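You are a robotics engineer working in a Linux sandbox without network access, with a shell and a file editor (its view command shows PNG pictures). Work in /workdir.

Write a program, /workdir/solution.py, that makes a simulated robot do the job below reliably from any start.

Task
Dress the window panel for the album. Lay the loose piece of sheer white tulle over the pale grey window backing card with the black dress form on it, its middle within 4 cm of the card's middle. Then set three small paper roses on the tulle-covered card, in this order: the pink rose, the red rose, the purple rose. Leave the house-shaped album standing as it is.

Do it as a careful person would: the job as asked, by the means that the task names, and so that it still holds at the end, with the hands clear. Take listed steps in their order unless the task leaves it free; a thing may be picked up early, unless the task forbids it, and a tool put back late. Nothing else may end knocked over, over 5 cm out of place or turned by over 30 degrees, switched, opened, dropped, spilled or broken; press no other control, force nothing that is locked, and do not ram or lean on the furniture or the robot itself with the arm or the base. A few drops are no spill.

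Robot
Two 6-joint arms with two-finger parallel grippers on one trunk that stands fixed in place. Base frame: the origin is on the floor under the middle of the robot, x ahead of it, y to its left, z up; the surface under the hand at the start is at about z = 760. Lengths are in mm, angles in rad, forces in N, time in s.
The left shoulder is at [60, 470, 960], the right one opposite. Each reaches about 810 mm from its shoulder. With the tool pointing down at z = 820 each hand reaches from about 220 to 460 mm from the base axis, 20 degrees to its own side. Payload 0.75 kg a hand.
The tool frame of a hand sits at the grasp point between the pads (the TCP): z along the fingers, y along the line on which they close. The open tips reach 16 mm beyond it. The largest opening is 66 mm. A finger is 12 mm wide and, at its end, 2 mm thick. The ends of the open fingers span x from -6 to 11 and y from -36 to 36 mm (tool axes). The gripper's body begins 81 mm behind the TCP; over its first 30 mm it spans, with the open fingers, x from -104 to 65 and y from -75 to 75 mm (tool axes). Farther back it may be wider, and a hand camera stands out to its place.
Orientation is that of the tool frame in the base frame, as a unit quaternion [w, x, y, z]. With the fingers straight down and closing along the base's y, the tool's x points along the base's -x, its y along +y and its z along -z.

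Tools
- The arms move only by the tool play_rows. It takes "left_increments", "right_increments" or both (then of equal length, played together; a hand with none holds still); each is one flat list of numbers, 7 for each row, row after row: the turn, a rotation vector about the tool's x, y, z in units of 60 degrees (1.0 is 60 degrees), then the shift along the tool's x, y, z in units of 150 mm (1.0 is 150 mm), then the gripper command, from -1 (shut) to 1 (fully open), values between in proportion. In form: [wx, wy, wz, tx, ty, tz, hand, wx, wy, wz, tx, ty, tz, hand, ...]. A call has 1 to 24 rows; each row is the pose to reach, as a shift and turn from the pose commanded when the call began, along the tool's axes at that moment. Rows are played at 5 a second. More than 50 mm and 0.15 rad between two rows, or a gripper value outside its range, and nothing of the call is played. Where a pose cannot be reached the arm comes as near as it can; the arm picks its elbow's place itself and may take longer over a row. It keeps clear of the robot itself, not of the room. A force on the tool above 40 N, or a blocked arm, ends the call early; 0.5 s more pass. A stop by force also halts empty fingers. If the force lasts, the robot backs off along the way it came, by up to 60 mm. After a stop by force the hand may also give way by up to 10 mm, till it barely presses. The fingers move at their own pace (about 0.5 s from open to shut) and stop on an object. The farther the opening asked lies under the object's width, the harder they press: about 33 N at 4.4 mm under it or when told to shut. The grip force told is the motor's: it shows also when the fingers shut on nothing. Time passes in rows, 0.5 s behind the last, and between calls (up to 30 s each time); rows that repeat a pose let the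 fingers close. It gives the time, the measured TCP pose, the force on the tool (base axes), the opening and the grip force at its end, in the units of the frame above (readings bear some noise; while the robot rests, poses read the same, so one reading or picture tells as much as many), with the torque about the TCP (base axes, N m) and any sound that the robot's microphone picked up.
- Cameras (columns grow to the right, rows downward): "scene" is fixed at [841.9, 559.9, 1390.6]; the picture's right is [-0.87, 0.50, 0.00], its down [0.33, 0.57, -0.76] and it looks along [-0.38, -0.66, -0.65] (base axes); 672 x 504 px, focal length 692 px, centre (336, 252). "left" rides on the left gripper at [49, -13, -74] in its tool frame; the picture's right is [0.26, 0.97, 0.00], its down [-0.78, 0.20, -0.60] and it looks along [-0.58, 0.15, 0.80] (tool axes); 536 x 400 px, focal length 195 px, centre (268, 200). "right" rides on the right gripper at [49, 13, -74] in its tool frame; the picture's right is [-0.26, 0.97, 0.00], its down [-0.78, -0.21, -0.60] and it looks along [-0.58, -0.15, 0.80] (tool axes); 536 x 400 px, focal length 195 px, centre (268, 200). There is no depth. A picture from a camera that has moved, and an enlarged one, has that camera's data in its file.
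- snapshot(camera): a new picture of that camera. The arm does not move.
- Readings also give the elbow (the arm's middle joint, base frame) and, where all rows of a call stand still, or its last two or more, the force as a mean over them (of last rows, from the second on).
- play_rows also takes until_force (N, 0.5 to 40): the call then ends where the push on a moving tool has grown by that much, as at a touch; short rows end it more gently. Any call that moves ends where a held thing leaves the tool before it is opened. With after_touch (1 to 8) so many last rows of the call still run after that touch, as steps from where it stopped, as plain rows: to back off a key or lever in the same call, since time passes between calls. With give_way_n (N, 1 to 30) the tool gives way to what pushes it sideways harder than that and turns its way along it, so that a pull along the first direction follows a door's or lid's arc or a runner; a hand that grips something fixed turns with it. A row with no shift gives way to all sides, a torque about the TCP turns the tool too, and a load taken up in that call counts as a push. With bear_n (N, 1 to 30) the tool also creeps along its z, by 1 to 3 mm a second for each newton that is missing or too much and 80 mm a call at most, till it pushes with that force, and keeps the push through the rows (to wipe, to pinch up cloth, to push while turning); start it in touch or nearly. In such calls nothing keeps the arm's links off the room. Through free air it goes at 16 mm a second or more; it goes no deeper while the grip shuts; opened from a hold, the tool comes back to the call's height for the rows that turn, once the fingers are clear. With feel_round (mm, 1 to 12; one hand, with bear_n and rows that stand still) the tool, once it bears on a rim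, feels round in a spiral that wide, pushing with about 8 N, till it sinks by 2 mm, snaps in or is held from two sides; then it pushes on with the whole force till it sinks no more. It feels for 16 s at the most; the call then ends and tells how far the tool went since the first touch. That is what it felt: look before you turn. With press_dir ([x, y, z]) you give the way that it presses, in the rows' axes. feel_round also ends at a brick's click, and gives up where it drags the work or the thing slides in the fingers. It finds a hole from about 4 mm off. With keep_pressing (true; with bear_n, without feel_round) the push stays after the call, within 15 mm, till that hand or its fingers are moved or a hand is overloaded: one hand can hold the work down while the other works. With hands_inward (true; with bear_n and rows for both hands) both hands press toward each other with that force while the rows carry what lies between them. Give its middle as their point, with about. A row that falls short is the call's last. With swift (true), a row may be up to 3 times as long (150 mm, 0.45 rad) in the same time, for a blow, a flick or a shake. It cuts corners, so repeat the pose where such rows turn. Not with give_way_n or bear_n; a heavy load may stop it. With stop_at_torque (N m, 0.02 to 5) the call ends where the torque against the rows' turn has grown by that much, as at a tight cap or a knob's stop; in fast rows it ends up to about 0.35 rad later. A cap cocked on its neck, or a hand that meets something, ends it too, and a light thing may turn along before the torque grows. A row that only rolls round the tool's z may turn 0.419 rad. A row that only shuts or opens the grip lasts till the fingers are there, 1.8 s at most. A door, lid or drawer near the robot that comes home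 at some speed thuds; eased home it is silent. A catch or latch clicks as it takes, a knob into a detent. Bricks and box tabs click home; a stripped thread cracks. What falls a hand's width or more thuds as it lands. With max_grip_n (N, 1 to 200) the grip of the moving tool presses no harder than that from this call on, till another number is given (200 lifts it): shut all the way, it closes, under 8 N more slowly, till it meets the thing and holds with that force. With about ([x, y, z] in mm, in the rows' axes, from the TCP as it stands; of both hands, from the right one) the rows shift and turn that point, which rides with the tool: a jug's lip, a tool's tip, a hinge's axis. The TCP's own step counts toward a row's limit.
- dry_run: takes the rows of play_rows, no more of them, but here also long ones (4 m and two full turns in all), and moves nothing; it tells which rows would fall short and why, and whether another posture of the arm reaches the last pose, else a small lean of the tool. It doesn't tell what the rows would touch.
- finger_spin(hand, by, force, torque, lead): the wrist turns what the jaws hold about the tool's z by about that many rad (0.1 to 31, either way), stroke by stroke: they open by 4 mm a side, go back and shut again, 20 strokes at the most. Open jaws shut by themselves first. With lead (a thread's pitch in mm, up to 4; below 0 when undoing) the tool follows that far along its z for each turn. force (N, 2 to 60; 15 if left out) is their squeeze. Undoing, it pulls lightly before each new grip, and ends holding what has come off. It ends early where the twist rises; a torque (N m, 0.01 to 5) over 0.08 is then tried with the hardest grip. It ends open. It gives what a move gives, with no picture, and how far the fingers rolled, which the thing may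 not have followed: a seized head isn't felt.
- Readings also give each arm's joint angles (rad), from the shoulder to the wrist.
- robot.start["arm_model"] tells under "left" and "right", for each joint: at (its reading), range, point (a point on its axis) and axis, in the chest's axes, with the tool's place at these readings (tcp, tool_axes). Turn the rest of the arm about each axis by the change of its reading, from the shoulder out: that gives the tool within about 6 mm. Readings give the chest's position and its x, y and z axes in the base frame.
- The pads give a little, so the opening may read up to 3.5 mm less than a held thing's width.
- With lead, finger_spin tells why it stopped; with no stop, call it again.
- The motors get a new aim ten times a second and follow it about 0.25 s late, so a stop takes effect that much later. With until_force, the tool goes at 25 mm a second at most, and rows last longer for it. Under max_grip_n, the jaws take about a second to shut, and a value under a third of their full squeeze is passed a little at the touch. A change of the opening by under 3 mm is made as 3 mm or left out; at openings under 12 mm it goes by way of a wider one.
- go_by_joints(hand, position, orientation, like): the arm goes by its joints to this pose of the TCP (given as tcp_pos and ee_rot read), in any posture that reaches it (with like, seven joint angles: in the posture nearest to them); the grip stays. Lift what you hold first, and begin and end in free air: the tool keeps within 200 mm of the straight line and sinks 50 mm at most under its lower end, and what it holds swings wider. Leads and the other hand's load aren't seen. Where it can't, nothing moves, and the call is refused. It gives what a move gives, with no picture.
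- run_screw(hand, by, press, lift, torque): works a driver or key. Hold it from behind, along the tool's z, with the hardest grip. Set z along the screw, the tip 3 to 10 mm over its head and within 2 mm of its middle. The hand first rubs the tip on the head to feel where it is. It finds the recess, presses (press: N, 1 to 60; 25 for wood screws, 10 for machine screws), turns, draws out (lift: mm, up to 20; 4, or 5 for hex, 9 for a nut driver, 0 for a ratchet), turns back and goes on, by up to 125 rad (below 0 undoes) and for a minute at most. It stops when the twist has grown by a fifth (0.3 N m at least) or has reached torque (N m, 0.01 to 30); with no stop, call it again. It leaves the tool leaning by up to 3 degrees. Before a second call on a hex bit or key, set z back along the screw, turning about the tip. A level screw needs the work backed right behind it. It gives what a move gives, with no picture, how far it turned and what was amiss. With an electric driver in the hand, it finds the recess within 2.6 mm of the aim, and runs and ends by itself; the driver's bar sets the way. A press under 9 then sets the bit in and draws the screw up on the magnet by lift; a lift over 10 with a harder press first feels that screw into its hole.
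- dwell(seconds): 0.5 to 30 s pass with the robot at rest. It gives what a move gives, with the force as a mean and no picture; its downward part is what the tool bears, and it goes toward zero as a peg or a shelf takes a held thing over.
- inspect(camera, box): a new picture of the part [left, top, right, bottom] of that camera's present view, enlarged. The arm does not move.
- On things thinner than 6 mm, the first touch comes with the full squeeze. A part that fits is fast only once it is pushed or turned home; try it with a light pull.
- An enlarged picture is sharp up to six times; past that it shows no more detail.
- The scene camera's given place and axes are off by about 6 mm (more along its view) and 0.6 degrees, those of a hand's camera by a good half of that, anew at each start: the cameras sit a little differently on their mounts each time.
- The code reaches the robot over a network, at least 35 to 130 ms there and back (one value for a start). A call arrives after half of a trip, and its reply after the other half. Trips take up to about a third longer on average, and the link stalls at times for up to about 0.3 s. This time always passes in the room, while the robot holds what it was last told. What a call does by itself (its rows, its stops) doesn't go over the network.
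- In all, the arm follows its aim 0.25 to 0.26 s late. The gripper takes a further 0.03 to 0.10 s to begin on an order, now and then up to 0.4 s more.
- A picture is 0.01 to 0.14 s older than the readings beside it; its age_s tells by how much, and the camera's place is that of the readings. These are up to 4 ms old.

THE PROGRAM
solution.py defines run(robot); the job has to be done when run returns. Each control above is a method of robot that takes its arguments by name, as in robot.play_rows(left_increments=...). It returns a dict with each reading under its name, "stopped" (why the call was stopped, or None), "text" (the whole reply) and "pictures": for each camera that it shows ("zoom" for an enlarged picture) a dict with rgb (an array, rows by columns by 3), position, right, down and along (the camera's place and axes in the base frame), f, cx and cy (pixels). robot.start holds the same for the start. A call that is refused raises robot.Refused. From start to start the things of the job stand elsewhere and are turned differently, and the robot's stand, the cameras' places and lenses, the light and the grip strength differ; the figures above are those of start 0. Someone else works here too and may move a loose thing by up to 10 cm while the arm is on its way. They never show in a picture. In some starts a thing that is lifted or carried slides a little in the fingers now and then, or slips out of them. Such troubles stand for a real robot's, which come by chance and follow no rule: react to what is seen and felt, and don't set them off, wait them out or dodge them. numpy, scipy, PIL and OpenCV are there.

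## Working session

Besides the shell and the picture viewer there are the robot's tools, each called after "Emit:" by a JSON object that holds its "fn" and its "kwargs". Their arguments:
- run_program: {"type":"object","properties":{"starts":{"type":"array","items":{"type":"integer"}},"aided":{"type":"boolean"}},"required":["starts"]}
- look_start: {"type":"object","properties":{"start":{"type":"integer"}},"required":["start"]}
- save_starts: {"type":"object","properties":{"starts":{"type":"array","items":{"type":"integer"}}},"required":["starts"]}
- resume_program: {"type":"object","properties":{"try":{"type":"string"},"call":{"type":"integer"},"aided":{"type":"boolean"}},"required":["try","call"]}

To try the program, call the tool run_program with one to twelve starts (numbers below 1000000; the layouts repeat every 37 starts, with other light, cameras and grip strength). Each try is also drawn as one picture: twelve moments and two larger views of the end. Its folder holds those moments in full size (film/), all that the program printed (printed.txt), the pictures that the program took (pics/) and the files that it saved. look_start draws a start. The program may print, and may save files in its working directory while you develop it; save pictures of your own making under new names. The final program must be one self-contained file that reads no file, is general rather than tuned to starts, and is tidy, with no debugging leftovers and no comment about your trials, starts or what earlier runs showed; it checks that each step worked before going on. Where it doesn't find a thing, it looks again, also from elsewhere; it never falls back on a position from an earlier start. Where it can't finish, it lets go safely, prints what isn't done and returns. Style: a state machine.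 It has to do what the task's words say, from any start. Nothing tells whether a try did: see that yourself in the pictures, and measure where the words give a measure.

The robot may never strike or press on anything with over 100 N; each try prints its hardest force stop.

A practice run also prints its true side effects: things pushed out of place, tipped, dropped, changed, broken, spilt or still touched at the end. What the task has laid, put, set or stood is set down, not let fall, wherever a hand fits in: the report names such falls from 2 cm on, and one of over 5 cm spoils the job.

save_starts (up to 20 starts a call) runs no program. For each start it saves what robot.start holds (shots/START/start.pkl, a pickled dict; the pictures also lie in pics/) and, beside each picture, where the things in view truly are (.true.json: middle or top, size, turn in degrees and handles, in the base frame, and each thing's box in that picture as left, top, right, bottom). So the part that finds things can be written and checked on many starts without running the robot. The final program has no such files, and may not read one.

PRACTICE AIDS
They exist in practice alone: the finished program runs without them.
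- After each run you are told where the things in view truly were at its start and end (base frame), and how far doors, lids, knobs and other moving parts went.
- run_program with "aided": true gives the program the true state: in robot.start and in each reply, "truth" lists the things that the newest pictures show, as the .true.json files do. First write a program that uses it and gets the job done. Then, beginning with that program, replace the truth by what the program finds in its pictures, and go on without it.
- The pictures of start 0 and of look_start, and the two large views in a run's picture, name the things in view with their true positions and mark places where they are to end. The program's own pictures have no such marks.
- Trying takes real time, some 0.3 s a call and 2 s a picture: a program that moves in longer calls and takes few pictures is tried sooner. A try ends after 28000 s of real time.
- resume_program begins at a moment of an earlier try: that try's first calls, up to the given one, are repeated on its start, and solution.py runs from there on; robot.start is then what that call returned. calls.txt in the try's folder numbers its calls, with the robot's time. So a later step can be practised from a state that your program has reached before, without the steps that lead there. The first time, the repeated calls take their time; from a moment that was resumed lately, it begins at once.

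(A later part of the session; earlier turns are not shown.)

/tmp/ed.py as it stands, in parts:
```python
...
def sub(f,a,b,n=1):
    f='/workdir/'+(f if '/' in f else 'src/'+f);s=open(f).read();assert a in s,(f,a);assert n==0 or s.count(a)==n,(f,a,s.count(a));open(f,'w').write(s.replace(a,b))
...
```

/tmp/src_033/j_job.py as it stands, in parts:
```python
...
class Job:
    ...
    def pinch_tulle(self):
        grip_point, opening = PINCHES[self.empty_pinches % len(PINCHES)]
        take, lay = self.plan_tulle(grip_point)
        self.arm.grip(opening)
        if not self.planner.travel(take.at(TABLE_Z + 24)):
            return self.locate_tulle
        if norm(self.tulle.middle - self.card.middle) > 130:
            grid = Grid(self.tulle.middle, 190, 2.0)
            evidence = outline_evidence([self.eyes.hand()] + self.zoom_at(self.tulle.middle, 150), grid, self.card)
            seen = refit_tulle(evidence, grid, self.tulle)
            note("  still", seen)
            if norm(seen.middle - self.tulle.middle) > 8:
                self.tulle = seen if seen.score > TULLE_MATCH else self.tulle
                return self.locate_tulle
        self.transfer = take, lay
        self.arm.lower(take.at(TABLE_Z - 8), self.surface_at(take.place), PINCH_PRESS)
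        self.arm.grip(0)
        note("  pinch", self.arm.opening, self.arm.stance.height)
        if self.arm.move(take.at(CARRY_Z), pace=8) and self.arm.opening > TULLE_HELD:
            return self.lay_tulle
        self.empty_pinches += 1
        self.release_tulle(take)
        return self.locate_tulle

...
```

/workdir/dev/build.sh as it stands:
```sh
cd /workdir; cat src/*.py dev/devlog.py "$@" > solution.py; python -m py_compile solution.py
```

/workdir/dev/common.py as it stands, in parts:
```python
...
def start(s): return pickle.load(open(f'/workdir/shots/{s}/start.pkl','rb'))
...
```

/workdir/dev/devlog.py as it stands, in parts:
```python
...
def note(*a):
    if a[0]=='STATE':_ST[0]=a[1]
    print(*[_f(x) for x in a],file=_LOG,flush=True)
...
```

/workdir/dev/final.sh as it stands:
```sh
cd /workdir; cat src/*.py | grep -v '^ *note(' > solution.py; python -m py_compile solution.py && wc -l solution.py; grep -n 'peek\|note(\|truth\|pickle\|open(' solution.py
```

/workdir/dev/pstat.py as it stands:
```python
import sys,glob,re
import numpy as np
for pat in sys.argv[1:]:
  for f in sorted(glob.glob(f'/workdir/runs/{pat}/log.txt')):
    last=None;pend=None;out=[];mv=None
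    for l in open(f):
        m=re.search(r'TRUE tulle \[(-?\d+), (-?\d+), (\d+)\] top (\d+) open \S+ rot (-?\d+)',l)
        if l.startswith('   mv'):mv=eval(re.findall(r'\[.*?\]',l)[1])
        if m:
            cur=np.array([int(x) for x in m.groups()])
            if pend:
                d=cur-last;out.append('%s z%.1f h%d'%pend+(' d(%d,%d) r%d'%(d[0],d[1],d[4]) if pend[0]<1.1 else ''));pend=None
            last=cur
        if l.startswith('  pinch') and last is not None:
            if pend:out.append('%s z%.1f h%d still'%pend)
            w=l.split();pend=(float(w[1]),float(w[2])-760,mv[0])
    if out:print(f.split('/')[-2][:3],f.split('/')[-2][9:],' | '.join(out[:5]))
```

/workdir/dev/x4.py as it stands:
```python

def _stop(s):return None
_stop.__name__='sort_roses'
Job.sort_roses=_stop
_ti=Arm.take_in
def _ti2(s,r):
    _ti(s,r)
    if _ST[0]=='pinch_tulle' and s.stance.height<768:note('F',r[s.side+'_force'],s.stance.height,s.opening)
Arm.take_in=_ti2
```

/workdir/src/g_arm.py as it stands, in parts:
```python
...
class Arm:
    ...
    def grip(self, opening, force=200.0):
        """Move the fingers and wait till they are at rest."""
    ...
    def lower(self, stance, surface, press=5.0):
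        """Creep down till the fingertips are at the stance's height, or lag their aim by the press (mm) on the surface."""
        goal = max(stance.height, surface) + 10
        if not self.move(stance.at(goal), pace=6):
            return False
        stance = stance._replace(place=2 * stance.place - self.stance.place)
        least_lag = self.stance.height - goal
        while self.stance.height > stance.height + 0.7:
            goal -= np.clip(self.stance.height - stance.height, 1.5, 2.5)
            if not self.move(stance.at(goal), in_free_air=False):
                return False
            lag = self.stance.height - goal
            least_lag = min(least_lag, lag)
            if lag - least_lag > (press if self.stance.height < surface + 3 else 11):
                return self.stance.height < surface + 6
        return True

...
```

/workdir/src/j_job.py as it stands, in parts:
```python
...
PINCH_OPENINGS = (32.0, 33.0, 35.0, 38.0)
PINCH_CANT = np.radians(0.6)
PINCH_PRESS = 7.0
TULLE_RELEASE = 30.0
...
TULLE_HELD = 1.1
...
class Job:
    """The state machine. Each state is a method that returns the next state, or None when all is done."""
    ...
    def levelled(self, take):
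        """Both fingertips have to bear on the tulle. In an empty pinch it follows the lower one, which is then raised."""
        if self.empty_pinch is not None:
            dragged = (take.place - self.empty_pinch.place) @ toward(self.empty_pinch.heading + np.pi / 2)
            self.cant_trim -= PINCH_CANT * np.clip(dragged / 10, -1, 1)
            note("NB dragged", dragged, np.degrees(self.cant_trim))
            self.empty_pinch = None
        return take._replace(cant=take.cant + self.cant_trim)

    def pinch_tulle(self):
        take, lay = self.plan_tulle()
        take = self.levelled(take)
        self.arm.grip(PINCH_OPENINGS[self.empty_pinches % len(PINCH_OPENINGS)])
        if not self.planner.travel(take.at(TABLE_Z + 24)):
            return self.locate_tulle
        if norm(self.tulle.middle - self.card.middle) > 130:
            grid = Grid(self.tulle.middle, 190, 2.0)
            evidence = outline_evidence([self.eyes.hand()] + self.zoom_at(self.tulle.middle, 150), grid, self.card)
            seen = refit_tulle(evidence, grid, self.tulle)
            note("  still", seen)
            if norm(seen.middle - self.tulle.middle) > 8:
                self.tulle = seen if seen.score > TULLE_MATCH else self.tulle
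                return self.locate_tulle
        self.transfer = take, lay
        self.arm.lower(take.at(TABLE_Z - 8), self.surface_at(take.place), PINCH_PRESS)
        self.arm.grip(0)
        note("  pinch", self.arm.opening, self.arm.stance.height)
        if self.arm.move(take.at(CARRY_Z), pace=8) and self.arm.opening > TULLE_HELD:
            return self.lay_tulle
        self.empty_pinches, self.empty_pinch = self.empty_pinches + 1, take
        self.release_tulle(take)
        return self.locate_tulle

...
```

Emit:
{"fn": "run_program", "kwargs": {"starts": [126,4,0,97,46], "aided": true}}

```text
start 126: the program ran to its end; ended at 105 s after 65 calls; force stops 0; side effects: none; picture: runs/036_start126/film.png
truly, at the start (base frame, mm): tulle piece middle [304.0, 17.0, 763.0], its own corners [[258.0, 71.0, 760.0], [266.0, -36.0, 760.0], [348.0, -36.0, 760.0], [340.0, 71.0, 760.0]], 100% lying open; window backing top [467.0, 22.0, 763.0], turned -92.0 degrees; paper rose middle [343.0, 167.0, 764.0], turned -48.0 degrees; paper rose middle [514.0, 346.0, 764.0], turned -9.0 degrees; paper rose middle [388.0, 292.0, 764.0], turned -123.0 degrees; mini album middle [529.0, -200.0, 866.0], turned 20.0 degrees; large tulle bow knot middle [494.0, -243.0, 954.0], turned to -0.2 degrees (shut 0.0, open 188.0); large tulle bow middle [492.0, -253.0, 956.0], its own corners [[549.0, -241.0, 946.0], [481.0, -259.0, 978.0], [467.0, -267.0, 923.0], [440.0, -266.0, 932.0]], 33% lying open; dotted album page middle [528.0, -199.0, 850.0], turned to 2.8 degrees (shut 0.0, open 255.0); flowered album page middle [531.0, -216.0, 850.0], turned to 9.6 degrees (shut 0.0, open 255.0); striped album page middle [529.0, -222.0, 847.0], turned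 to 8.5 degrees (shut 0.0, open 255.0); small tulle bow middle [580.0, -232.0, 969.0], its own corners [[560.0, -246.0, 995.0], [579.0, -239.0, 999.0], [603.0, -234.0, 994.0], [549.0, -248.0, 987.0]], 23% lying open; small tulle bow knot middle [580.0, -228.0, 954.0], turned to -0.1 degrees (shut 0.0, open 188.0); album cover middle [539.0, -252.0, 860.0], turned to 24.8 degrees (shut 0.0, open 255.0); window backing middle [467.0, 22.0, 762.0], turned -90.0 degrees; craft mat top [527.0, -68.0, 761.0], turned -90.0 degrees
truly, at the end (base frame, mm): tulle piece middle [476.0, 29.0, 770.0], its own corners [[442.0, 91.0, 762.0], [433.0, -16.0, 763.0], [500.0, -32.0, 769.0], [522.0, 71.0, 762.0]], 100% lying open; window backing top [467.0, 22.0, 763.0], turned -92.0 degrees; paper rose middle [343.0, 167.0, 764.0], turned -48.0 degrees; paper rose middle [514.0, 346.0, 764.0], turned -9.0 degrees; paper rose middle [388.0, 292.0, 764.0], turned -123.0 degrees; mini album middle [529.0, -200.0, 866.0], turned 20.0 degrees; large tulle bow middle [492.0, -253.0, 956.0], its own corners [[549.0, -241.0, 946.0], [481.0, -259.0, 978.0], [467.0, -267.0, 923.0], [440.0, -266.0, 932.0]], 33% lying open; large tulle bow knot middle [494.0, -243.0, 954.0], turned to -0.2 degrees (shut 0.0, open 188.0); small tulle bow middle [580.0, -232.0, 969.0], its own corners [[560.0, -246.0, 995.0], [579.0, -239.0, 999.0], [603.0, -234.0, 994.0], [549.0, -248.0, 987.0]], 23% lying open; album cover middle [539.0, -252.0, 860.0], turned to 24.8 degrees (shut 0.0, open 255.0); small tulle bow knot middle [580.0, -228.0, 954.0], turned to -0.1 degrees (shut 0.0, open 188.0); striped album page middle [529.0, -222.0, 847.0], turned to 8.4 degrees (shut 0.0, open 255.0); flowered album page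 middle [531.0, -216.0, 850.0], turned to 9.6 degrees (shut 0.0, open 255.0); window frame middle [554.0, 605.0, 761.0], turned -93.0 degrees; dotted album page middle [528.0, -199.0, 850.0], turned to 2.7 degrees (shut 0.0, open 255.0)
truly, parts that move: large tulle bow knot turns from 0 (shut) to 188 (open) degrees: -0.2 at the start, -0.2 to -0.2 on the way, -0.2 at the end; dotted album page turns from 0 (shut) to 255 (open) degrees: 2.8 at the start, 2.7 to 2.8 on the way, 2.7 at the end; flowered album page turns from 0 (shut) to 255 (open) degrees: 9.6 at the start, 9.6 to 9.6 on the way, 9.6 at the end; striped album page turns from 0 (shut) to 255 (open) degrees: 8.5 at the start, 8.4 to 8.5 on the way, 8.4 at the end; small tulle bow knot turns from 0 (shut) to 188 (open) degrees: -0.1 at the start, -0.1 to -0.1 on the way, -0.1 at the end; album cover turns from 0 (shut) to 255 (open) degrees: 24.8 at the start, 24.8 to 24.8 on the way, 24.8 at the end

start 4: the program ran to its end; ended at 105 s after 66 calls; force stops 0; side effects: none; picture: runs/036_start4/film.png
truly, at the start (base frame, mm): tulle piece middle [304.0, 17.0, 763.0], its own corners [[258.0, 71.0, 760.0], [266.0, -36.0, 760.0], [348.0, -36.0, 760.0], [340.0, 71.0, 760.0]], 100% lying open; window backing top [467.0, 22.0, 763.0], turned -92.0 degrees; paper rose middle [388.0, 286.0, 764.0], turned 136.0 degrees; paper rose middle [573.0, 373.0, 764.0], turned -46.0 degrees; paper rose middle [296.0, 250.0, 764.0], turned -98.0 degrees; mini album middle [630.0, -195.0, 866.0], turned 53.0 degrees; craft mat top [527.0, -68.0, 761.0], turned -90.0 degrees; window backing middle [467.0, 22.0, 762.0], turned -90.0 degrees; large tulle bow knot middle [623.0,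 -251.0, 954.0], turned to -0.2 degrees (shut 0.0, open 188.0); dotted album page middle [628.0, -195.0, 850.0], turned to 2.7 degrees (shut 0.0, open 255.0); large tulle bow middle [627.0, -260.0, 956.0], its own corners [[669.0, -219.0, 946.0], [621.0, -271.0, 978.0], [613.0, -285.0, 923.0], [590.0, -298.0, 932.0]], 32% lying open; flowered album page middle [640.0, -207.0, 850.0], turned to 9.6 degrees (shut 0.0, open 255.0); striped album page middle [642.0, -214.0, 847.0], turned to 8.4 degrees (shut 0.0, open 255.0); small tulle bow knot middle [688.0, -192.0, 954.0], turned to -0.1 degrees (shut 0.0, open 188.0); small tulle bow middle [690.0, -195.0, 969.0], its own corners [[681.0, -218.0, 995.0], [693.0, -201.0, 999.0], [710.0, -184.0, 994.0], [673.0, -225.0, 987.0]], 24% lying open; album cover middle [666.0, -233.0, 860.0], turned to 24.8 degrees (shut 0.0, open 255.0)
truly, at the end (base frame, mm): tulle piece middle [476.0, 27.0, 770.0], its own corners [[441.0, 88.0, 762.0], [434.0, -19.0, 763.0], [504.0, -32.0, 773.0], [520.0, 70.0, 762.0]], 98% lying open; window backing top [467.0, 22.0, 763.0], turned -92.0 degrees; paper rose middle [388.0, 286.0, 764.0], turned 136.0 degrees; paper rose middle [573.0, 373.0, 764.0], turned -46.0 degrees; paper rose middle [296.0, 250.0, 764.0], turned -98.0 degrees; mini album middle [630.0, -195.0, 866.0], turned 53.0 degrees; large tulle bow middle [627.0, -260.0, 956.0], its own corners [[669.0, -219.0, 946.0], [621.0, -271.0, 978.0], [613.0, -285.0, 923.0], [590.0, -298.0, 932.0]], 32% lying open; large tulle bow knot middle [623.0, -251.0, 954.0], turned to -0.2 degrees (shut 0.0, open 188.0); window frame middle [554.0, 605.0, 761.0], turned -93.0 degrees
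truly, parts that move: large tulle bow knot turns from 0 (shut) to 188 (open) degrees: -0.2 at the start, -0.2 to -0.2 on the way, -0.2 at the end; dotted album page turns from 0 (shut) to 255 (open) degrees: 2.7 at the start, 2.7 to 2.7 on the way, 2.7 at the end; flowered album page turns from 0 (shut) to 255 (open) degrees: 9.6 at the start, 9.6 to 9.6 on the way, 9.6 at the end; striped album page turns from 0 (shut) to 255 (open) degrees: 8.4 at the start, 8.4 to 8.4 on the way, 8.4 at the end; small tulle bow knot turns from 0 (shut) to 188 (open) degrees: -0.1 at the start, -0.1 to -0.1 on the way, -0.1 at the end; album cover turns from 0 (shut) to 255 (open) degrees: 24.8 at the start, 24.8 to 24.8 on the way, 24.8 at the end

start 0: the program ran to its end; ended at 107 s after 66 calls; force stops 0; side effects: none; picture: runs/036_start0/film.png
truly, at the start (base frame, mm): tulle piece middle [304.0, 17.0, 763.0], its own corners [[258.0, 71.0, 760.0], [266.0, -36.0, 760.0], [348.0, -36.0, 760.0], [340.0, 71.0, 760.0]], 100% lying open; window backing top [467.0, 22.0, 763.0], turned -92.0 degrees; paper rose middle [415.0, 207.0, 764.0], turned 115.0 degrees; paper rose middle [546.0, 249.0, 764.0], turned 24.0 degrees; paper rose middle [457.0, 311.0, 764.0], turned -127.0 degrees; mini album middle [611.0, -225.0, 866.0], turned -86.0 degrees; large tulle bow middle [570.0, -175.0, 956.0], its own corners [[566.0, -233.0, 946.0], [568.0, -162.0, 978.0], [565.0, -146.0, 923.0], [573.0, -121.0, 932.0]], 31% lying open; window backing middle [467.0, 22.0, 762.0], turned -90.0 degrees; large tulle bow knot middle [579.0, -179.0, 954.0], turned to -0.1 degrees (shut 0.0, open 188.0); small tulle bow middle [566.0, -265.0, 969.0], its own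 corners [[558.0, -241.0, 995.0], [560.0, -262.0, 999.0], [558.0, -286.0, 994.0], [559.0, -231.0, 987.0]], 23% lying open; small tulle bow knot middle [570.0, -266.0, 954.0], turned to -0.0 degrees (shut 0.0, open 188.0); album cover middle [558.0, -220.0, 860.0], turned to 24.8 degrees (shut 0.0, open 255.0); striped album page middle [590.0, -219.0, 847.0], turned to 8.5 degrees (shut 0.0, open 255.0); flowered album page middle [595.0, -223.0, 850.0], turned to 9.6 degrees (shut 0.0, open 255.0); craft mat top [527.0, -68.0, 761.0], turned -90.0 degrees; dotted album page middle [613.0, -224.0, 850.0], turned to 2.7 degrees (shut 0.0, open 255.0)
truly, at the end (base frame, mm): tulle piece middle [467.0, 26.0, 771.0], its own corners [[437.0, 89.0, 762.0], [422.0, -17.0, 763.0], [492.0, -35.0, 772.0], [515.0, 65.0, 763.0]], 99% lying open; window backing top [467.0, 22.0, 763.0], turned -92.0 degrees; paper rose middle [415.0, 207.0, 764.0], turned 115.0 degrees; paper rose middle [546.0, 249.0, 764.0], turned 24.0 degrees; paper rose middle [457.0, 311.0, 764.0], turned -127.0 degrees; mini album middle [611.0, -225.0, 866.0], turned -86.0 degrees; small tulle bow middle [566.0, -265.0, 969.0], its own corners [[558.0, -241.0, 995.0], [560.0, -262.0, 999.0], [558.0, -286.0, 994.0], [559.0, -231.0, 987.0]], 23% lying open; small tulle bow knot middle [570.0, -266.0, 954.0], turned to -0.0 degrees (shut 0.0, open 188.0); album cover middle [558.0, -220.0, 860.0], turned to 24.8 degrees (shut 0.0, open 255.0); large tulle bow knot middle [579.0, -179.0, 954.0], turned to -0.1 degrees (shut 0.0, open 188.0); large tulle bow middle [570.0, -175.0, 956.0], its own corners [[566.0, -233.0, 946.0], [568.0, -162.0, 978.0], [565.0, -146.0, 923.0], [573.0, -121.0, 932.0]],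 31% lying open; flowered album page middle [595.0, -223.0, 850.0], turned to 9.6 degrees (shut 0.0, open 255.0); striped album page middle [590.0, -219.0, 847.0], turned to 8.5 degrees (shut 0.0, open 255.0); dotted album page middle [613.0, -224.0, 850.0], turned to 2.7 degrees (shut 0.0, open 255.0)
truly, parts that move: large tulle bow knot turns from 0 (shut) to 188 (open) degrees: -0.1 at the start, -0.1 to -0.1 on the way, -0.1 at the end; small tulle bow knot turns from 0 (shut) to 188 (open) degrees: -0 at the start, -0 to -0 on the way, -0 at the end; album cover turns from 0 (shut) to 255 (open) degrees: 24.8 at the start, 24.8 to 24.8 on the way, 24.8 at the end; striped album page turns from 0 (shut) to 255 (open) degrees: 8.5 at the start, 8.5 to 8.5 on the way, 8.5 at the end; flowered album page turns from 0 (shut) to 255 (open) degrees: 9.6 at the start, 9.6 to 9.6 on the way, 9.6 at the end; dotted album page turns from 0 (shut) to 255 (open) degrees: 2.7 at the start, 2.7 to 2.7 on the way, 2.7 at the end

start 97: the program ran to its end; ended at 107 s after 65 calls; force stops 0; side effects: none; picture: runs/036_start97/film.png
truly, at the start (base frame, mm): tulle piece middle [304.0, 17.0, 763.0], its own corners [[258.0, 71.0, 760.0], [266.0, -36.0, 760.0], [348.0, -36.0, 760.0], [340.0, 71.0, 760.0]], 100% lying open; window backing top [467.0, 22.0, 763.0], turned -92.0 degrees; paper rose middle [310.0, 268.0, 764.0], turned 131.0 degrees; paper rose middle [540.0, 374.0, 764.0], turned 160.0 degrees; paper rose middle [395.0, 334.0, 764.0], turned 128.0 degrees; mini album middle [517.0, -255.0, 865.0], turned 13.0 degrees; large tulle bow middle [474.0, -304.0, 955.0], its own corners [[532.0, -300.0, 946.0], [462.0, -309.0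, 977.0], [447.0, -314.0, 923.0], [421.0, -310.0, 931.0]], 33% lying open; dotted album page middle [516.0, -253.0, 850.0], turned to 1.4 degrees (shut 0.0, open 255.0); small tulle bow middle [564.0, -294.0, 969.0], its own corners [[541.0, -306.0, 994.0], [562.0, -301.0, 998.0], [586.0, -299.0, 994.0], [531.0, -307.0, 986.0]], 23% lying open; small tulle bow knot middle [564.0, -290.0, 953.0], turned to -0.1 degrees (shut 0.0, open 188.0); flowered album page middle [517.0, -271.0, 850.0], turned to 9.3 degrees (shut 0.0, open 255.0); striped album page middle [514.0, -276.0, 847.0], turned to 8.0 degrees (shut 0.0, open 255.0); album cover middle [521.0, -307.0, 859.0], turned to 24.3 degrees (shut 0.0, open 255.0); window backing middle [467.0, 22.0, 762.0], turned -90.0 degrees; craft mat top [527.0, -68.0, 761.0], turned -90.0 degrees; card tag middle [758.0, 230.0, 761.0], turned -92.0 degrees
truly, at the end (base frame, mm): tulle piece middle [481.0, 23.0, 770.0], its own corners [[441.0, 80.0, 763.0], [444.0, -28.0, 763.0], [512.0, -34.0, 768.0], [521.0, 69.0, 763.0]], 94% lying open; window backing top [467.0, 22.0, 763.0], turned -92.0 degrees; paper rose middle [310.0, 268.0, 764.0], turned 131.0 degrees; paper rose middle [540.0, 374.0, 764.0], turned 160.0 degrees; paper rose middle [395.0, 334.0, 764.0], turned 128.0 degrees; mini album middle [517.0, -255.0, 865.0], turned 13.0 degrees; large tulle bow middle [474.0, -304.0, 955.0], its own corners [[532.0, -300.0, 946.0], [462.0, -309.0, 977.0], [447.0, -314.0, 923.0], [421.0, -310.0, 931.0]], 33% lying open; small tulle bow middle [564.0, -294.0, 969.0], its own corners [[541.0, -306.0, 994.0], [562.0, -301.0, 998.0], [586.0, -299.0, 994.0], [531.0, -307.0, 986.0]], 23% lying open; album cover middle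 [521.0, -307.0, 859.0], turned to 24.3 degrees (shut 0.0, open 255.0); striped album page middle [514.0, -276.0, 847.0], turned to 8.0 degrees (shut 0.0, open 255.0); flowered album page middle [517.0, -271.0, 850.0], turned to 9.3 degrees (shut 0.0, open 255.0); dotted album page middle [516.0, -253.0, 850.0], turned to 1.4 degrees (shut 0.0, open 255.0)
truly, parts that move: dotted album page turns from 0 (shut) to 255 (open) degrees: 1.4 at the start, 1.4 to 1.4 on the way, 1.4 at the end; small tulle bow knot turns from 0 (shut) to 188 (open) degrees: -0.1 at the start, -0.1 to -0.1 on the way, -0.1 at the end; flowered album page turns from 0 (shut) to 255 (open) degrees: 9.3 at the start, 9.3 to 9.3 on the way, 9.3 at the end; striped album page turns from 0 (shut) to 255 (open) degrees: 8 at the start, 8 to 8 on the way, 8 at the end; album cover turns from 0 (shut) to 255 (open) degrees: 24.3 at the start, 24.3 to 24.3 on the way, 24.3 at the end

start 46: the program ran to its end; ended at 107 s after 66 calls; force stops 0; side effects: none; picture: runs/036_start46/film.png
truly, at the start (base frame, mm): tulle piece middle [304.0, 17.0, 763.0], its own corners [[258.0, 71.0, 760.0], [266.0, -36.0, 760.0], [348.0, -36.0, 760.0], [340.0, 71.0, 760.0]], 100% lying open; window backing top [467.0, 22.0, 763.0], turned -92.0 degrees; paper rose middle [387.0, 241.0, 764.0], turned 34.0 degrees; paper rose middle [568.0, 312.0, 764.0], turned -27.0 degrees; paper rose middle [287.0, 333.0, 764.0], turned -87.0 degrees; mini album middle [557.0, -236.0, 866.0], turned -148.0 degrees; small tulle bow middle [501.0, -215.0, 969.0], its own corners [[518.0, -196.0, 995.0], [501.0, -208.0, 999.0], [478.0, -217.0, 994.0], [528.0, -193.0, 987.0]], 24% lying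 open; small tulle bow knot middle [502.0, -219.0, 954.0], turned to -0.1 degrees (shut 0.0, open 188.0); album cover middle [537.0, -187.0, 860.0], turned to 24.8 degrees (shut 0.0, open 255.0); large tulle bow knot middle [583.0, -187.0, 954.0], turned to -0.2 degrees (shut 0.0, open 188.0); large tulle bow middle [583.0, -177.0, 956.0], its own corners [[529.0, -199.0, 946.0], [593.0, -169.0, 978.0], [605.0, -158.0, 923.0], [631.0, -154.0, 932.0]], 33% lying open; flowered album page middle [552.0, -221.0, 850.0], turned to 9.6 degrees (shut 0.0, open 255.0); striped album page middle [553.0, -215.0, 847.0], turned to 8.4 degrees (shut 0.0, open 255.0); dotted album page middle [559.0, -237.0, 850.0], turned to 2.8 degrees (shut 0.0, open 255.0); window backing middle [467.0, 22.0, 762.0], turned -90.0 degrees; card tag middle [593.0, -196.0, 825.0], turned -159.0 degrees
truly, at the end (base frame, mm): tulle piece middle [458.0, 24.0, 771.0], its own corners [[414.0, 78.0, 762.0], [424.0, -29.0, 763.0], [495.0, -31.0, 769.0], [494.0, 75.0, 769.0]], 99% lying open; window backing top [467.0, 22.0, 763.0], turned -92.0 degrees; paper rose middle [387.0, 241.0, 764.0], turned 34.0 degrees; paper rose middle [568.0, 312.0, 764.0], turned -27.0 degrees; paper rose middle [287.0, 333.0, 764.0], turned -87.0 degrees; mini album middle [557.0, -236.0, 866.0], turned -148.0 degrees; small tulle bow middle [501.0, -215.0, 969.0], its own corners [[518.0, -196.0, 995.0], [501.0, -208.0, 999.0], [478.0, -217.0, 994.0], [528.0, -193.0, 987.0]], 24% lying open; dotted album page middle [559.0, -237.0, 850.0], turned to 2.7 degrees (shut 0.0, open 255.0); flowered album page middle [552.0, -221.0, 850.0], turned to 9.6 degrees (shut 0.0, open 255.0); large tulle bow knot middle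 [583.0, -187.0, 954.0], turned to -0.2 degrees (shut 0.0, open 188.0); striped album page middle [553.0, -215.0, 847.0], turned to 8.4 degrees (shut 0.0, open 255.0); album cover middle [537.0, -187.0, 860.0], turned to 24.8 degrees (shut 0.0, open 255.0); large tulle bow middle [583.0, -177.0, 956.0], its own corners [[529.0, -199.0, 946.0], [593.0, -169.0, 978.0], [605.0, -158.0, 923.0], [631.0, -154.0, 932.0]], 33% lying open; card tag middle [593.0, -196.0, 825.0], turned -159.0 degrees
truly, parts that move: small tulle bow knot turns from 0 (shut) to 188 (open) degrees: -0.1 at the start, -0.1 to -0.1 on the way, -0.1 at the end; album cover turns from 0 (shut) to 255 (open) degrees: 24.8 at the start, 24.8 to 24.8 on the way, 24.8 at the end; large tulle bow knot turns from 0 (shut) to 188 (open) degrees: -0.2 at the start, -0.2 to -0.2 on the way, -0.2 at the end; flowered album page turns from 0 (shut) to 255 (open) degrees: 9.6 at the start, 9.6 to 9.6 on the way, 9.6 at the end; striped album page turns from 0 (shut) to 255 (open) degrees: 8.4 at the start, 8.4 to 8.4 on the way, 8.4 at the end; dotted album page turns from 0 (shut) to 255 (open) degrees: 2.8 at the start, 2.7 to 2.8 on the way, 2.7 at the end
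```

```bash
cd /workdir; python dev/pstat.py '036*'; grep NB runs/036*/log.txt
```

```text
036 0 1.5 z1.2 h-85
036 126 1.5 z1.5 h-85
036 4 1.5 z0.6 h-85
036 46 1.6 z0.0 h-85
036 97 1.6 z2.1 h-85
```

```bash
cd /workdir; python - <<'EOF'
import sys; sys.path.insert(0,'dev')
from ed import *
sub('j_job.py','''            self.cant_trim -= PINCH_CANT * np.clip(dragged / 10, -1, 1)
''','''            self.cant_trim = np.clip(self.cant_trim - PINCH_CANT * np.clip(dragged / 10, -1, 1), -MOST_CANT, MOST_CANT)
''')
sub('j_job.py','''PINCH_CANT = np.radians(0.6)
''','''PINCH_CANT = np.radians(0.55)
MOST_CANT = np.radians(2.0)
''')
sub('j_job.py','''        self.empty_pinches, self.empty_pinch = self.empty_pinches + 1, take
''','''        self.empty_pinches += 1
''')
sub('j_job.py','''        self.arm.grip(0)
''','''        self.arm.grip(0)
        if self.arm.opening < TULLE_HELD:
            self.empty_pinch = take
''')
sub('g_arm.py','least_lag = min(least_lag, lag)','least_lag = max(min(least_lag, lag), -2.0)')
EOF
cat > solution.py <<'EOF'
def run(robot):
    print(robot.start["stopped"]); print(robot.start["text"][:900])
    robot.snapshot(camera="right")
EOF
```

```text
(no output)
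```

Emit:
{"fn": "resume_program", "kwargs": {"try": "033_start125", "call": 112, "aided": true}}

```text
start 125: the program ran to its end; ended at 174 s after 1 calls; force stops 1, the hardest at 40 N; side effects: none; picture: runs/037_start125/film.png
truly, at the start (base frame, mm): tulle piece middle [298.0, -203.0, 763.0], its own corners [[303.0, -132.0, 760.0], [234.0, -214.0, 760.0], [291.0, -272.0, 760.0], [361.0, -190.0, 760.0]], 100% lying open; window backing top [416.0, -315.0, 763.0], turned -137.0 degrees; paper rose middle [552.0, -78.0, 764.0], turned 5.0 degrees; paper rose middle [740.0, -252.0, 764.0], turned 18.0 degrees; paper rose middle [600.0, -120.0, 764.0], turned 127.0 degrees; mini album middle [299.0, -551.0, 866.0], turned 59.0 degrees; small tulle bow middle [359.0, -545.0, 969.0], its own corners [[351.0, -569.0, 995.0], [362.0, -551.0, 998.0], [377.0, -533.0, 994.0], [344.0, -577.0, 987.0]], 22% lying open; album twine middle [365.0, -470.0, 861.0]; large tulle bow knot middle [297.0, -608.0, 954.0], turned to -0.6 degrees (shut 0.0, open 188.0); large tulle bow middle [302.0, -616.0, 956.0], its own corners [[340.0, -572.0, 946.0], [298.0, -628.0, 977.0], [291.0, -642.0, 923.0], [270.0, -658.0, 932.0]], 32% lying open; dotted album page middle [297.0, -551.0, 850.0], turned to 2.7 degrees (shut 0.0, open 255.0); flowered album page middle [310.0, -563.0, 850.0], turned to 9.6 degrees (shut 0.0, open 255.0); striped photo flap middle [325.0, -519.0, 826.0], turned to 0.0 degrees (shut 0.0, open 165.0); striped album page middle [312.0, -569.0, 847.0], turned to 8.5 degrees (shut 0.0, open 255.0); album cover middle [339.0, -586.0, 860.0], turned to 24.8 degrees (shut 0.0, open 255.0); craft mat top [395.0, -421.0, 761.0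], turned -135.0 degrees
truly, at the end (base frame, mm): tulle piece middle [411.0, -318.0, 769.0], its own corners [[423.0, -249.0, 763.0], [351.0, -329.0, 763.0], [386.0, -375.0, 763.0], [474.0, -315.0, 763.0]], 96% lying open; window backing top [416.0, -315.0, 763.0], turned -137.0 degrees; paper rose middle [427.0, -288.0, 773.0], turned -52.0 degrees; paper rose middle [741.0, -251.0, 764.0], turned 13.0 degrees; paper rose middle [600.0, -120.0, 764.0], turned 127.0 degrees; mini album middle [299.0, -551.0, 866.0], turned 59.0 degrees; card tag middle [827.0, -323.0, 761.0], turned -131.0 degrees; card tag middle [769.0, -373.0, 761.0], turned -137.0 degrees; card tag middle [719.0, -429.0, 761.0], turned -132.0 degrees; desk caddy middle [782.0, -535.0, 865.0], turned -122.0 degrees; bead dish middle [965.0, -413.0, 773.0], turned -135.0 degrees; lid middle [1025.0, -332.0, 824.0], turned -135.0 degrees; glue bottle middle [738.0, -558.0, 855.0], turned -122.0 degrees; bead jar middle [1025.0, -332.0, 794.0], turned -135.0 degrees; window backing middle [416.0, -315.0, 762.0], turned -135.0 degrees; window frame middle [890.0, 36.0, 761.0], turned -138.0 degrees
truly, parts that move: large tulle bow knot turns from 0 (shut) to 188 (open) degrees: -0.6 at the start, -0.6 to -0.6 on the way, -0.6 at the end; dotted album page turns from 0 (shut) to 255 (open) degrees: 2.7 at the start, 2.7 to 2.7 on the way, 2.7 at the end; flowered album page turns from 0 (shut) to 255 (open) degrees: 9.6 at the start, 9.6 to 9.6 on the way, 9.6 at the end; striped photo flap turns from 0 (shut) to 165 (open) degrees: 0 at the start, 0 to 0 on the way, 0 at the end; striped album page turns from 0 (shut) to 255 (open) degrees: 8.5 at the start, 8.5 to 8.5 on the way, 8.5 at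 the end; album cover turns from 0 (shut) to 255 (open) degrees: 24.8 at the start, 24.8 to 24.8 on the way, 24.8 at the end; desk lamp head turns from 0 (shut) to 50 (open) degrees: 0 at the start, 0 to 0 on the way, 0 at the end
stopped in row 3 (right hand): the force on the tool passed its limit at 40 N (the readings are from after the stop); the commanded pose is now the measured one
clock: 173.6
left_tcp_pos: [334.2, 473.6, 1041.0]
left_ee_rot: [-0.004, 0.001, 1.0, -0.011]
left_force: [-0.1, 0.1, 0.5]
left_torque: [0.01, -0.03, 0.0]
left_gripper_width: 65.9
left_grasp_force: 0.0
left_joint angles: [-0.03, -0.272, 0.0, 1.925, 0.023, 1.497, -0.033]
left_elbow: [37.1, 469.2, 1265.1]
right_tcp_pos: [730.5, -244.4, 870.3]
right_ee_rot: [0.34, -0.139, 0.929, 0.037]
right_force: [-7.4, -3.7, -0.7]
right_torque: [0.14, -0.03, 0.02]
right_gripper_width: 37.8
right_grasp_force: 0.0
right_joint angles: [0.34, 0.993, 0.0, 0.747, -0.084, 0.707, 0.086]
right_elbow: [327.9, -375.1, 1074.0]
right joints allow a turn about the tool's z of: [2.967, -3.142]
chest position: [0.0, 0.1, 960.1]
chest axes: [[1.0, 0.0, 0.0], [0.0, 1.0, 0.0], [0.0, 0.0, 1.0]]
stops so far: 1, the hardest at 40 N
stopped in row 3 (right hand): the force on the tool passed its limit at 40 N (the readings are
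```

```bash
cd /workdir; sh dev/final.sh; ls -d runs/037*; ls runs/037*/pics | tail -4
```

```text
1431 solution.py
runs/037_start125
135_right.json
135_right.png
```

```bash
cd /workdir; cat > dev/x7.py <<'EOF'

_ji=Job.__init__
def _ji2(s,r):
    _ji(s,r);s.cant_trim=np.radians(1.1)*(1 if int(r.start['left_tcp_pos'][0])%2 else -1);note('NB trim',np.degrees(s.cant_trim))
Job.__init__=_ji2
EOF
sh dev/build.sh dev/x4.py dev/x7.py
```

```text
(no output)
```

Emit:
{"fn": "run_program", "kwargs": {"starts": [102,103,91,7], "aided": true}}

```text
start 102: the program ran to its end; ended at 152 s after 102 calls; force stops 0; side effects: none; picture: runs/038_start102/film.png
truly, at the start (base frame, mm): tulle piece middle [304.0, 17.0, 763.0], its own corners [[258.0, 71.0, 760.0], [266.0, -36.0, 760.0], [348.0, -36.0, 760.0], [340.0, 71.0, 760.0]], 100% lying open; window backing top [467.0, 22.0, 763.0], turned -92.0 degrees; paper rose middle [360.0, 183.0, 764.0], turned -160.0 degrees; paper rose middle [522.0, 205.0, 764.0], turned -178.0 degrees; paper rose middle [376.0, 327.0, 764.0], turned -131.0 degrees; mini album middle [527.0, -234.0, 866.0], turned 122.0 degrees; album twine middle [484.0, -138.0, 861.0]; small tulle bow middle [548.0, -178.0, 969.0], its own corners [[566.0, -195.0, 995.0], [555.0, -178.0, 999.0], [546.0, -155.0, 994.0], [570.0, -205.0, 987.0]], 24% lying open; small tulle bow knot middle [544.0, -179.0, 954.0], turned to -0.1 degrees (shut 0.0, open 188.0); window backing middle [467.0, 22.0, 762.0], turned -90.0 degrees; dotted album page middle [526.0, -236.0, 850.0], turned to 2.8 degrees (shut 0.0, open 255.0); flowered album page middle [542.0, -229.0, 850.0], turned to 9.6 degrees (shut 0.0, open 255.0); striped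 album page middle [548.0, -230.0, 847.0], turned to 8.5 degrees (shut 0.0, open 255.0); large tulle bow knot middle [576.0, -260.0, 954.0], turned to -0.2 degrees (shut 0.0, open 188.0); album cover middle [576.0, -214.0, 860.0], turned to 24.8 degrees (shut 0.0, open 255.0); craft mat top [527.0, -68.0, 761.0], turned -90.0 degrees
truly, at the end (base frame, mm): tulle piece middle [470.0, 20.0, 772.0], its own corners [[438.0, 82.0, 763.0], [430.0, -25.0, 763.0], [488.0, -41.0, 769.0], [516.0, 62.0, 762.0]], 94% lying open; window backing top [467.0, 22.0, 763.0], turned -92.0 degrees; paper rose middle [360.0, 183.0, 764.0], turned -160.0 degrees; paper rose middle [522.0, 205.0, 764.0], turned -178.0 degrees; paper rose middle [376.0, 327.0, 764.0], turned -131.0 degrees; mini album middle [527.0, -234.0, 866.0], turned 122.0 degrees; large tulle bow middle [586.0, -260.0, 956.0], its own corners [[564.0, -206.0, 946.0], [594.0, -270.0, 978.0], [605.0, -282.0, 923.0], [609.0, -308.0, 932.0]], 32% lying open; dotted album page middle [526.0, -236.0, 850.0], turned to 2.7 degrees (shut 0.0, open 255.0); small tulle bow middle [548.0, -178.0, 969.0], its own corners [[566.0, -195.0, 995.0], [555.0, -178.0, 999.0], [546.0, -155.0, 994.0], [570.0, -205.0, 987.0]], 24% lying open; small tulle bow knot middle [544.0, -179.0, 954.0], turned to -0.1 degrees (shut 0.0, open 188.0); flowered album page middle [542.0, -229.0, 850.0], turned to 9.6 degrees (shut 0.0, open 255.0); striped album page middle [548.0, -230.0, 847.0], turned to 8.4 degrees (shut 0.0, open 255.0); album cover middle [576.0, -214.0, 860.0], turned to 24.8 degrees (shut 0.0, open 255.0); album twine middle [484.0, -138.0, 861.0]
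truly, parts that move: small tulle bow knot turns from 0 (shut) to 188 (open) degrees: -0.1 at the start, -0.1 to -0.1 on the way, -0.1 at the end; dotted album page turns from 0 (shut) to 255 (open) degrees: 2.8 at the start, 2.7 to 2.8 on the way, 2.7 at the end; flowered album page turns from 0 (shut) to 255 (open) degrees: 9.6 at the start, 9.6 to 9.6 on the way, 9.6 at the end; striped album page turns from 0 (shut) to 255 (open) degrees: 8.5 at the start, 8.4 to 8.5 on the way, 8.4 at the end; large tulle bow knot turns from 0 (shut) to 188 (open) degrees: -0.2 at the start, -0.2 to -0.2 on the way, -0.2 at the end; album cover turns from 0 (shut) to 255 (open) degrees: 24.8 at the start, 24.8 to 24.8 on the way, 24.8 at the end; pink photo flap turns from 0 (shut) to 165 (open) degrees: -0 at the start, -0 to -0 on the way, -0 at the end; striped photo flap turns from 0 (shut) to 165 (open) degrees: 0 at the start, 0 to 0 on the way, 0 at the end

start 103: the program ran to its end; ended at 131 s after 84 calls; force stops 0; side effects: none; picture: runs/038_start103/film.png
truly, at the start (base frame, mm): tulle piece middle [304.0, 17.0, 763.0], its own corners [[258.0, 71.0, 760.0], [266.0, -36.0, 760.0], [348.0, -36.0, 760.0], [340.0, 71.0, 760.0]], 100% lying open; window backing top [467.0, 22.0, 763.0], turned -92.0 degrees; paper rose middle [445.0, 265.0, 764.0], turned -2.0 degrees; paper rose middle [641.0, 332.0, 764.0], turned 47.0 degrees; paper rose middle [404.0, 221.0, 764.0], turned -94.0 degrees; mini album middle [625.0, -136.0, 866.0], turned 143.0 degrees; album twine middle [551.0, -62.0, 861.0]; small tulle bow knot middle [622.0, -79.0, 954.0], turned to -0.1 degrees (shut 0.0, open 188.0); small tulle bow middle [625.0, -76.0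, 969.0], its own corners [[648.0, -86.0, 995.0], [632.0, -73.0, 999.0], [615.0, -56.0, 994.0], [655.0, -93.0, 987.0]], 22% lying open; dotted album page middle [625.0, -138.0, 850.0], turned to 2.8 degrees (shut 0.0, open 255.0); craft mat top [527.0, -68.0, 761.0], turned -90.0 degrees; flowered album page middle [638.0, -126.0, 850.0], turned to 9.6 degrees (shut 0.0, open 255.0); window backing middle [467.0, 22.0, 762.0], turned -90.0 degrees; striped album page middle [644.0, -124.0, 847.0], turned to 8.4 degrees (shut 0.0, open 255.0); large tulle bow knot middle [681.0, -143.0, 954.0], turned to -0.2 degrees (shut 0.0, open 188.0); album cover middle [664.0, -100.0, 860.0], turned to 24.8 degrees (shut 0.0, open 255.0)
truly, at the end (base frame, mm): tulle piece middle [467.0, 27.0, 770.0], its own corners [[431.0, 87.0, 763.0], [426.0, -20.0, 763.0], [493.0, -32.0, 764.0], [511.0, 71.0, 763.0]], 99% lying open; window backing top [467.0, 22.0, 763.0], turned -92.0 degrees; paper rose middle [445.0, 265.0, 764.0], turned -2.0 degrees; paper rose middle [641.0, 332.0, 764.0], turned 47.0 degrees; paper rose middle [404.0, 221.0, 764.0], turned -94.0 degrees; mini album middle [625.0, -136.0, 866.0], turned 143.0 degrees
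truly, parts that move: small tulle bow knot turns from 0 (shut) to 188 (open) degrees: -0.1 at the start, -0.1 to -0.1 on the way, -0.1 at the end; dotted album page turns from 0 (shut) to 255 (open) degrees: 2.8 at the start, 2.8 to 2.8 on the way, 2.8 at the end; flowered album page turns from 0 (shut) to 255 (open) degrees: 9.6 at the start, 9.6 to 9.6 on the way, 9.6 at the end; striped album page turns from 0 (shut) to 255 (open) degrees: 8.4 at the start, 8.4 to 8.4 on the way, 8.4 at the end; large tulle bow knot turns from 0 (shut) to 188 (open) degrees: -0.2 at the start, -0.2 to -0.2 on the way, -0.2 at the end; album cover turns from 0 (shut) to 255 (open) degrees: 24.8 at the start, 24.8 to 24.8 on the way, 24.8 at the end; striped photo flap turns from 0 (shut) to 165 (open) degrees: 0 at the start, 0 to 0 on the way, 0 at the end

start 91: the program ran to its end; ended at 188 s after 123 calls; force stops 0; side effects: none; picture: runs/038_start91/film.png
truly, at the start (base frame, mm): tulle piece middle [304.0, -33.0, 763.0], its own corners [[258.0, 21.0, 760.0], [266.0, -86.0, 760.0], [348.0, -86.0, 760.0], [340.0, 21.0, 760.0]], 100% lying open; window backing top [467.0, -28.0, 763.0], turned -92.0 degrees; paper rose middle [443.0, 296.0, 764.0], turned -7.0 degrees; paper rose middle [643.0, 186.0, 764.0], turned -37.0 degrees; paper rose middle [381.0, 166.0, 764.0], turned 173.0 degrees; mini album middle [624.0, -279.0, 866.0], turned -60.0 degrees; large tulle bow middle [565.0, -251.0, 955.0], its own corners [[587.0, -305.0, 946.0], [557.0, -242.0, 977.0], [548.0, -228.0, 923.0], [544.0, -202.0, 932.0]], 31% lying open; large tulle bow knot middle [575.0, -251.0, 954.0], turned to -0.8 degrees (shut 0.0, open 188.0); album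 cover middle [575.0, -298.0, 860.0], turned to 24.8 degrees (shut 0.0, open 255.0); small tulle bow middle [601.0, -335.0, 969.0], its own corners [[583.0, -317.0, 995.0], [594.0, -335.0, 998.0], [603.0, -357.0, 994.0], [579.0, -307.0, 987.0]], 24% lying open; small tulle bow knot middle [605.0, -333.0, 954.0], turned to -0.5 degrees (shut 0.0, open 188.0); striped album page middle [602.0, -282.0, 847.0], turned to 8.5 degrees (shut 0.0, open 255.0); flowered album page middle [609.0, -284.0, 850.0], turned to 9.6 degrees (shut 0.0, open 255.0); dotted album page middle [625.0, -277.0, 850.0], turned to 2.7 degrees (shut 0.0, open 255.0); window backing middle [467.0, -28.0, 762.0], turned -90.0 degrees; craft mat top [527.0, -118.0, 761.0], turned -90.0 degrees
truly, at the end (base frame, mm): tulle piece middle [480.0, -23.0, 772.0], its own corners [[423.0, 18.0, 763.0], [461.0, -82.0, 763.0], [523.0, -70.0, 767.0], [504.0, 33.0, 762.0]], 95% lying open; window backing top [467.0, -28.0, 763.0], turned -92.0 degrees; paper rose middle [443.0, 296.0, 764.0], turned -7.0 degrees; paper rose middle [643.0, 186.0, 764.0], turned -37.0 degrees; paper rose middle [381.0, 166.0, 764.0], turned 173.0 degrees; mini album middle [624.0, -279.0, 866.0], turned -60.0 degrees; small tulle bow middle [601.0, -335.0, 969.0], its own corners [[583.0, -317.0, 995.0], [594.0, -335.0, 998.0], [603.0, -357.0, 994.0], [579.0, -307.0, 987.0]], 23% lying open; small tulle bow knot middle [605.0, -333.0, 954.0], turned to -0.5 degrees (shut 0.0, open 188.0); large tulle bow middle [565.0, -251.0, 955.0], its own corners [[587.0, -305.0, 946.0], [557.0, -242.0, 977.0], [548.0, -228.0, 923.0], [544.0, -202.0, 932.0]], 31% lying open; large tulle bow knot middle [575.0, -251.0, 954.0], turned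 to -0.8 degrees (shut 0.0, open 188.0); album cover middle [575.0, -298.0, 860.0], turned to 24.8 degrees (shut 0.0, open 255.0); striped album page middle [602.0, -282.0, 847.0], turned to 8.4 degrees (shut 0.0, open 255.0); flowered album page middle [609.0, -284.0, 850.0], turned to 9.6 degrees (shut 0.0, open 255.0); dotted album page middle [625.0, -277.0, 850.0], turned to 2.7 degrees (shut 0.0, open 255.0); card tag middle [585.0, -242.0, 825.0], turned -70.0 degrees
truly, parts that move: large tulle bow knot turns from 0 (shut) to 188 (open) degrees: -0.8 at the start, -0.8 to -0.8 on the way, -0.8 at the end; album cover turns from 0 (shut) to 255 (open) degrees: 24.8 at the start, 24.8 to 24.8 on the way, 24.8 at the end; small tulle bow knot turns from 0 (shut) to 188 (open) degrees: -0.5 at the start, -0.5 to -0.5 on the way, -0.5 at the end; striped album page turns from 0 (shut) to 255 (open) degrees: 8.5 at the start, 8.4 to 8.5 on the way, 8.4 at the end; flowered album page turns from 0 (shut) to 255 (open) degrees: 9.6 at the start, 9.6 to 9.6 on the way, 9.6 at the end; dotted album page turns from 0 (shut) to 255 (open) degrees: 2.7 at the start, 2.7 to 2.7 on the way, 2.7 at the end

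start 7: the program ran to its end; ended at 118 s after 66 calls; force stops 0; side effects: none; picture: runs/038_start7/film.png
truly, at the start (base frame, mm): tulle piece middle [298.0, -203.0, 763.0], its own corners [[303.0, -132.0, 760.0], [234.0, -214.0, 760.0], [291.0, -272.0, 760.0], [361.0, -190.0, 760.0]], 100% lying open; window backing top [416.0, -315.0, 763.0], turned -137.0 degrees; paper rose middle [404.0, -127.0, 764.0], turned -78.0 degrees; paper rose middle [736.0, -213.0, 764.0], turned 136.0 degrees; paper rose middle [580.0, -75.0, 764.0], turned 139.0 degrees; mini album middle [378.0, -567.0, 866.0], turned -8.0 degrees; large tulle bow knot middle [326.0, -589.0, 954.0], turned to -0.2 degrees (shut 0.0, open 188.0); large tulle bow middle [320.0, -597.0, 956.0], its own corners [[376.0, -613.0, 946.0], [307.0, -597.0, 978.0], [291.0, -596.0, 923.0], [268.0, -583.0, 932.0]], 33% lying open; dotted album page middle [377.0, -566.0, 850.0], turned to 2.7 degrees (shut 0.0, open 255.0); flowered album page middle [372.0, -582.0, 850.0], turned to 9.6 degrees (shut 0.0, open 255.0); craft mat top [395.0, -421.0, 761.0], turned -135.0 degrees; striped album page middle [367.0, -587.0, 847.0], turned to 8.4 degrees (shut 0.0, open 255.0); small tulle bow knot middle [409.0, -616.0, 954.0], turned to -0.1 degrees (shut 0.0, open 188.0); small tulle bow middle [408.0, -620.0, 969.0], its own corners [[383.0, -623.0, 995.0], [403.0, -625.0, 999.0], [427.0, -632.0, 994.0], [373.0, -620.0, 987.0]], 23% lying open; window backing middle [416.0, -315.0, 762.0], turned -135.0 degrees; album cover middle [362.0, -618.0, 860.0], turned to 24.8 degrees (shut 0.0, open 255.0)
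truly, at the end (base frame, mm): tulle piece middle [418.0, -324.0, 769.0], its own corners [[455.0, -264.0, 763.0], [358.0, -309.0, 763.0], [376.0, -376.0, 762.0], [477.0, -342.0, 762.0]], 100% lying open; window backing top [416.0, -315.0, 763.0], turned -137.0 degrees; paper rose middle [404.0, -127.0, 764.0], turned -78.0 degrees; paper rose middle [736.0, -213.0, 764.0], turned 136.0 degrees; paper rose middle [580.0, -75.0, 764.0], turned 139.0 degrees; mini album middle [378.0, -567.0, 866.0], turned -8.0 degrees; large tulle bow knot middle [326.0, -589.0, 954.0], turned to -0.2 degrees (shut 0.0, open 188.0); large tulle bow middle [320.0, -597.0, 956.0], its own corners [[376.0, -613.0, 946.0], [307.0, -597.0, 978.0], [291.0, -596.0, 923.0], [268.0, -583.0, 932.0]], 33% lying open; small tulle bow middle [408.0, -620.0, 969.0], its own corners [[383.0, -623.0, 995.0], [403.0, -625.0, 999.0], [427.0, -632.0, 994.0], [373.0, -620.0, 987.0]], 23% lying open; dotted album page middle [377.0, -566.0, 850.0], turned to 2.6 degrees (shut 0.0, open 255.0); flowered album page middle [372.0, -582.0, 850.0], turned to 9.5 degrees (shut 0.0, open 255.0); striped album page middle [367.0, -587.0, 847.0], turned to 8.3 degrees (shut 0.0, open 255.0); album cover middle [362.0, -618.0, 860.0], turned to 24.9 degrees (shut 0.0, open 255.0); craft mat top [395.0, -421.0, 761.0], turned -135.0 degrees; window backing middle [416.0, -315.0, 762.0], turned -135.0 degrees
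truly, parts that move: large tulle bow knot turns from 0 (shut) to 188 (open) degrees: -0.2 at the start, -0.2 to -0.2 on the way, -0.2 at the end; dotted album page turns from 0 (shut) to 255 (open) degrees: 2.7 at the start, 2.6 to 2.7 on the way, 2.6 at the end; flowered album page turns from 0 (shut) to 255 (open) degrees: 9.6 at the start, 9.5 to 9.6 on the way, 9.5 at the end; striped album page turns from 0 (shut) to 255 (open) degrees: 8.4 at the start, 8.3 to 8.4 on the way, 8.3 at the end; small tulle bow knot turns from 0 (shut) to 188 (open) degrees: -0.1 at the start, -0.1 to -0.1 on the way, -0.1 at the end; album cover turns from 0 (shut) to 255 (open) degrees: 24.8 at the start, 24.8 to 24.9 on the way, 24.9 at the end
```

```bash
cd /workdir; sh dev/final.sh; python dev/pstat.py '038*'; grep NB runs/038*/log.txt;  python dev/brief.py '038*'
```

```text
1431 solution.py
038 102 0.0 z2.0 h-85 d(14,0) r-8 | 0.0 z1.9 h-95 d(3,-3) r4 | 1.6 z2.0 h-90
038 103 0.0 z0.2 h-85 d(14,1) r-4 | 1.6 z0.2 h-90
038 7 5.0 z1.2 h50
038 91 0.0 z0.9 h-85 d(-16,-5) r4 | 0.0 z0.9 h-85 d(-18,0) r-1 | 0.0 z0.7 h-85 d(-17,-3) r0 | 1.7 z0.5 h-85
runs/038_start102/log.txt:NB trim 1.1
runs/038_start102/log.txt:NB dragged 7.95 0.66
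runs/038_start102/log.txt:NB dragged 0.64 0.63
runs/038_start103/log.txt:NB trim 1.1
runs/038_start103/log.txt:NB dragged 8.5 0.63
runs/038_start7/log.txt:NB trim -1.1
runs/038_start91/log.txt:NB trim -1.1
runs/038_start91/log.txt:NB dragged -16.83 -0.55
runs/038_start91/log.txt:NB dragged -16.44 0.0
runs/038_start91/log.txt:NB dragged -16.7 0.55
038_start102 NB trim 1.1  LA CAL t1/-47 (457 T) t1/-47 ST LT (s0.82 d164) PT (0.0 z762.02) LT (s0.65 d152) PT NB dragged 7.95 0.66 (0.0 z761.91) LT (s0.67 d153) PT NB dragged 0.64 0.63 (1.6 z762.05) LAY LT (s2.2 d15) SORT | maxerr [3, 3, 7]  

038_start103 NB trim 1.1  LA CAL t6/-47 (445 T) t6/-47 ST LT (s0.61 d164) PT (0.0 z760.24) LT (s0.54 d153) PT NB dragged 8.5 0.63 (1.6 z760.25) LAY LT (s2.24 d2) SORT | maxerr [3, 3, 8]  

038_start7 NB trim -1.1  LA CAL t249/-26 (450 T) t253/-26 ST LT (s0.68 d164) PT (5.0 z761.23) LAY LT (s2.31 d3) SORT | maxerr [4, 3, 9]  

038_start91 NB trim -1.1  LA CAL t1/-50 (435 T) t1/-50 ST LT (s0.72 d164) PT (0.0 z760.92) LT (s0.76 d180) PT NB dragged -16.83 -0.55 (0.0 z760.85) LT (s0.7 d197) PT NB dragged -16.44 0.0 (0.0 z760.74) LT (s0.72 d213) PT NB dragged -16.7 0.55 (1.7 z760.49) LAY LT (s2.06 d5) SORT | maxerr [3, 4, 8]  
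```

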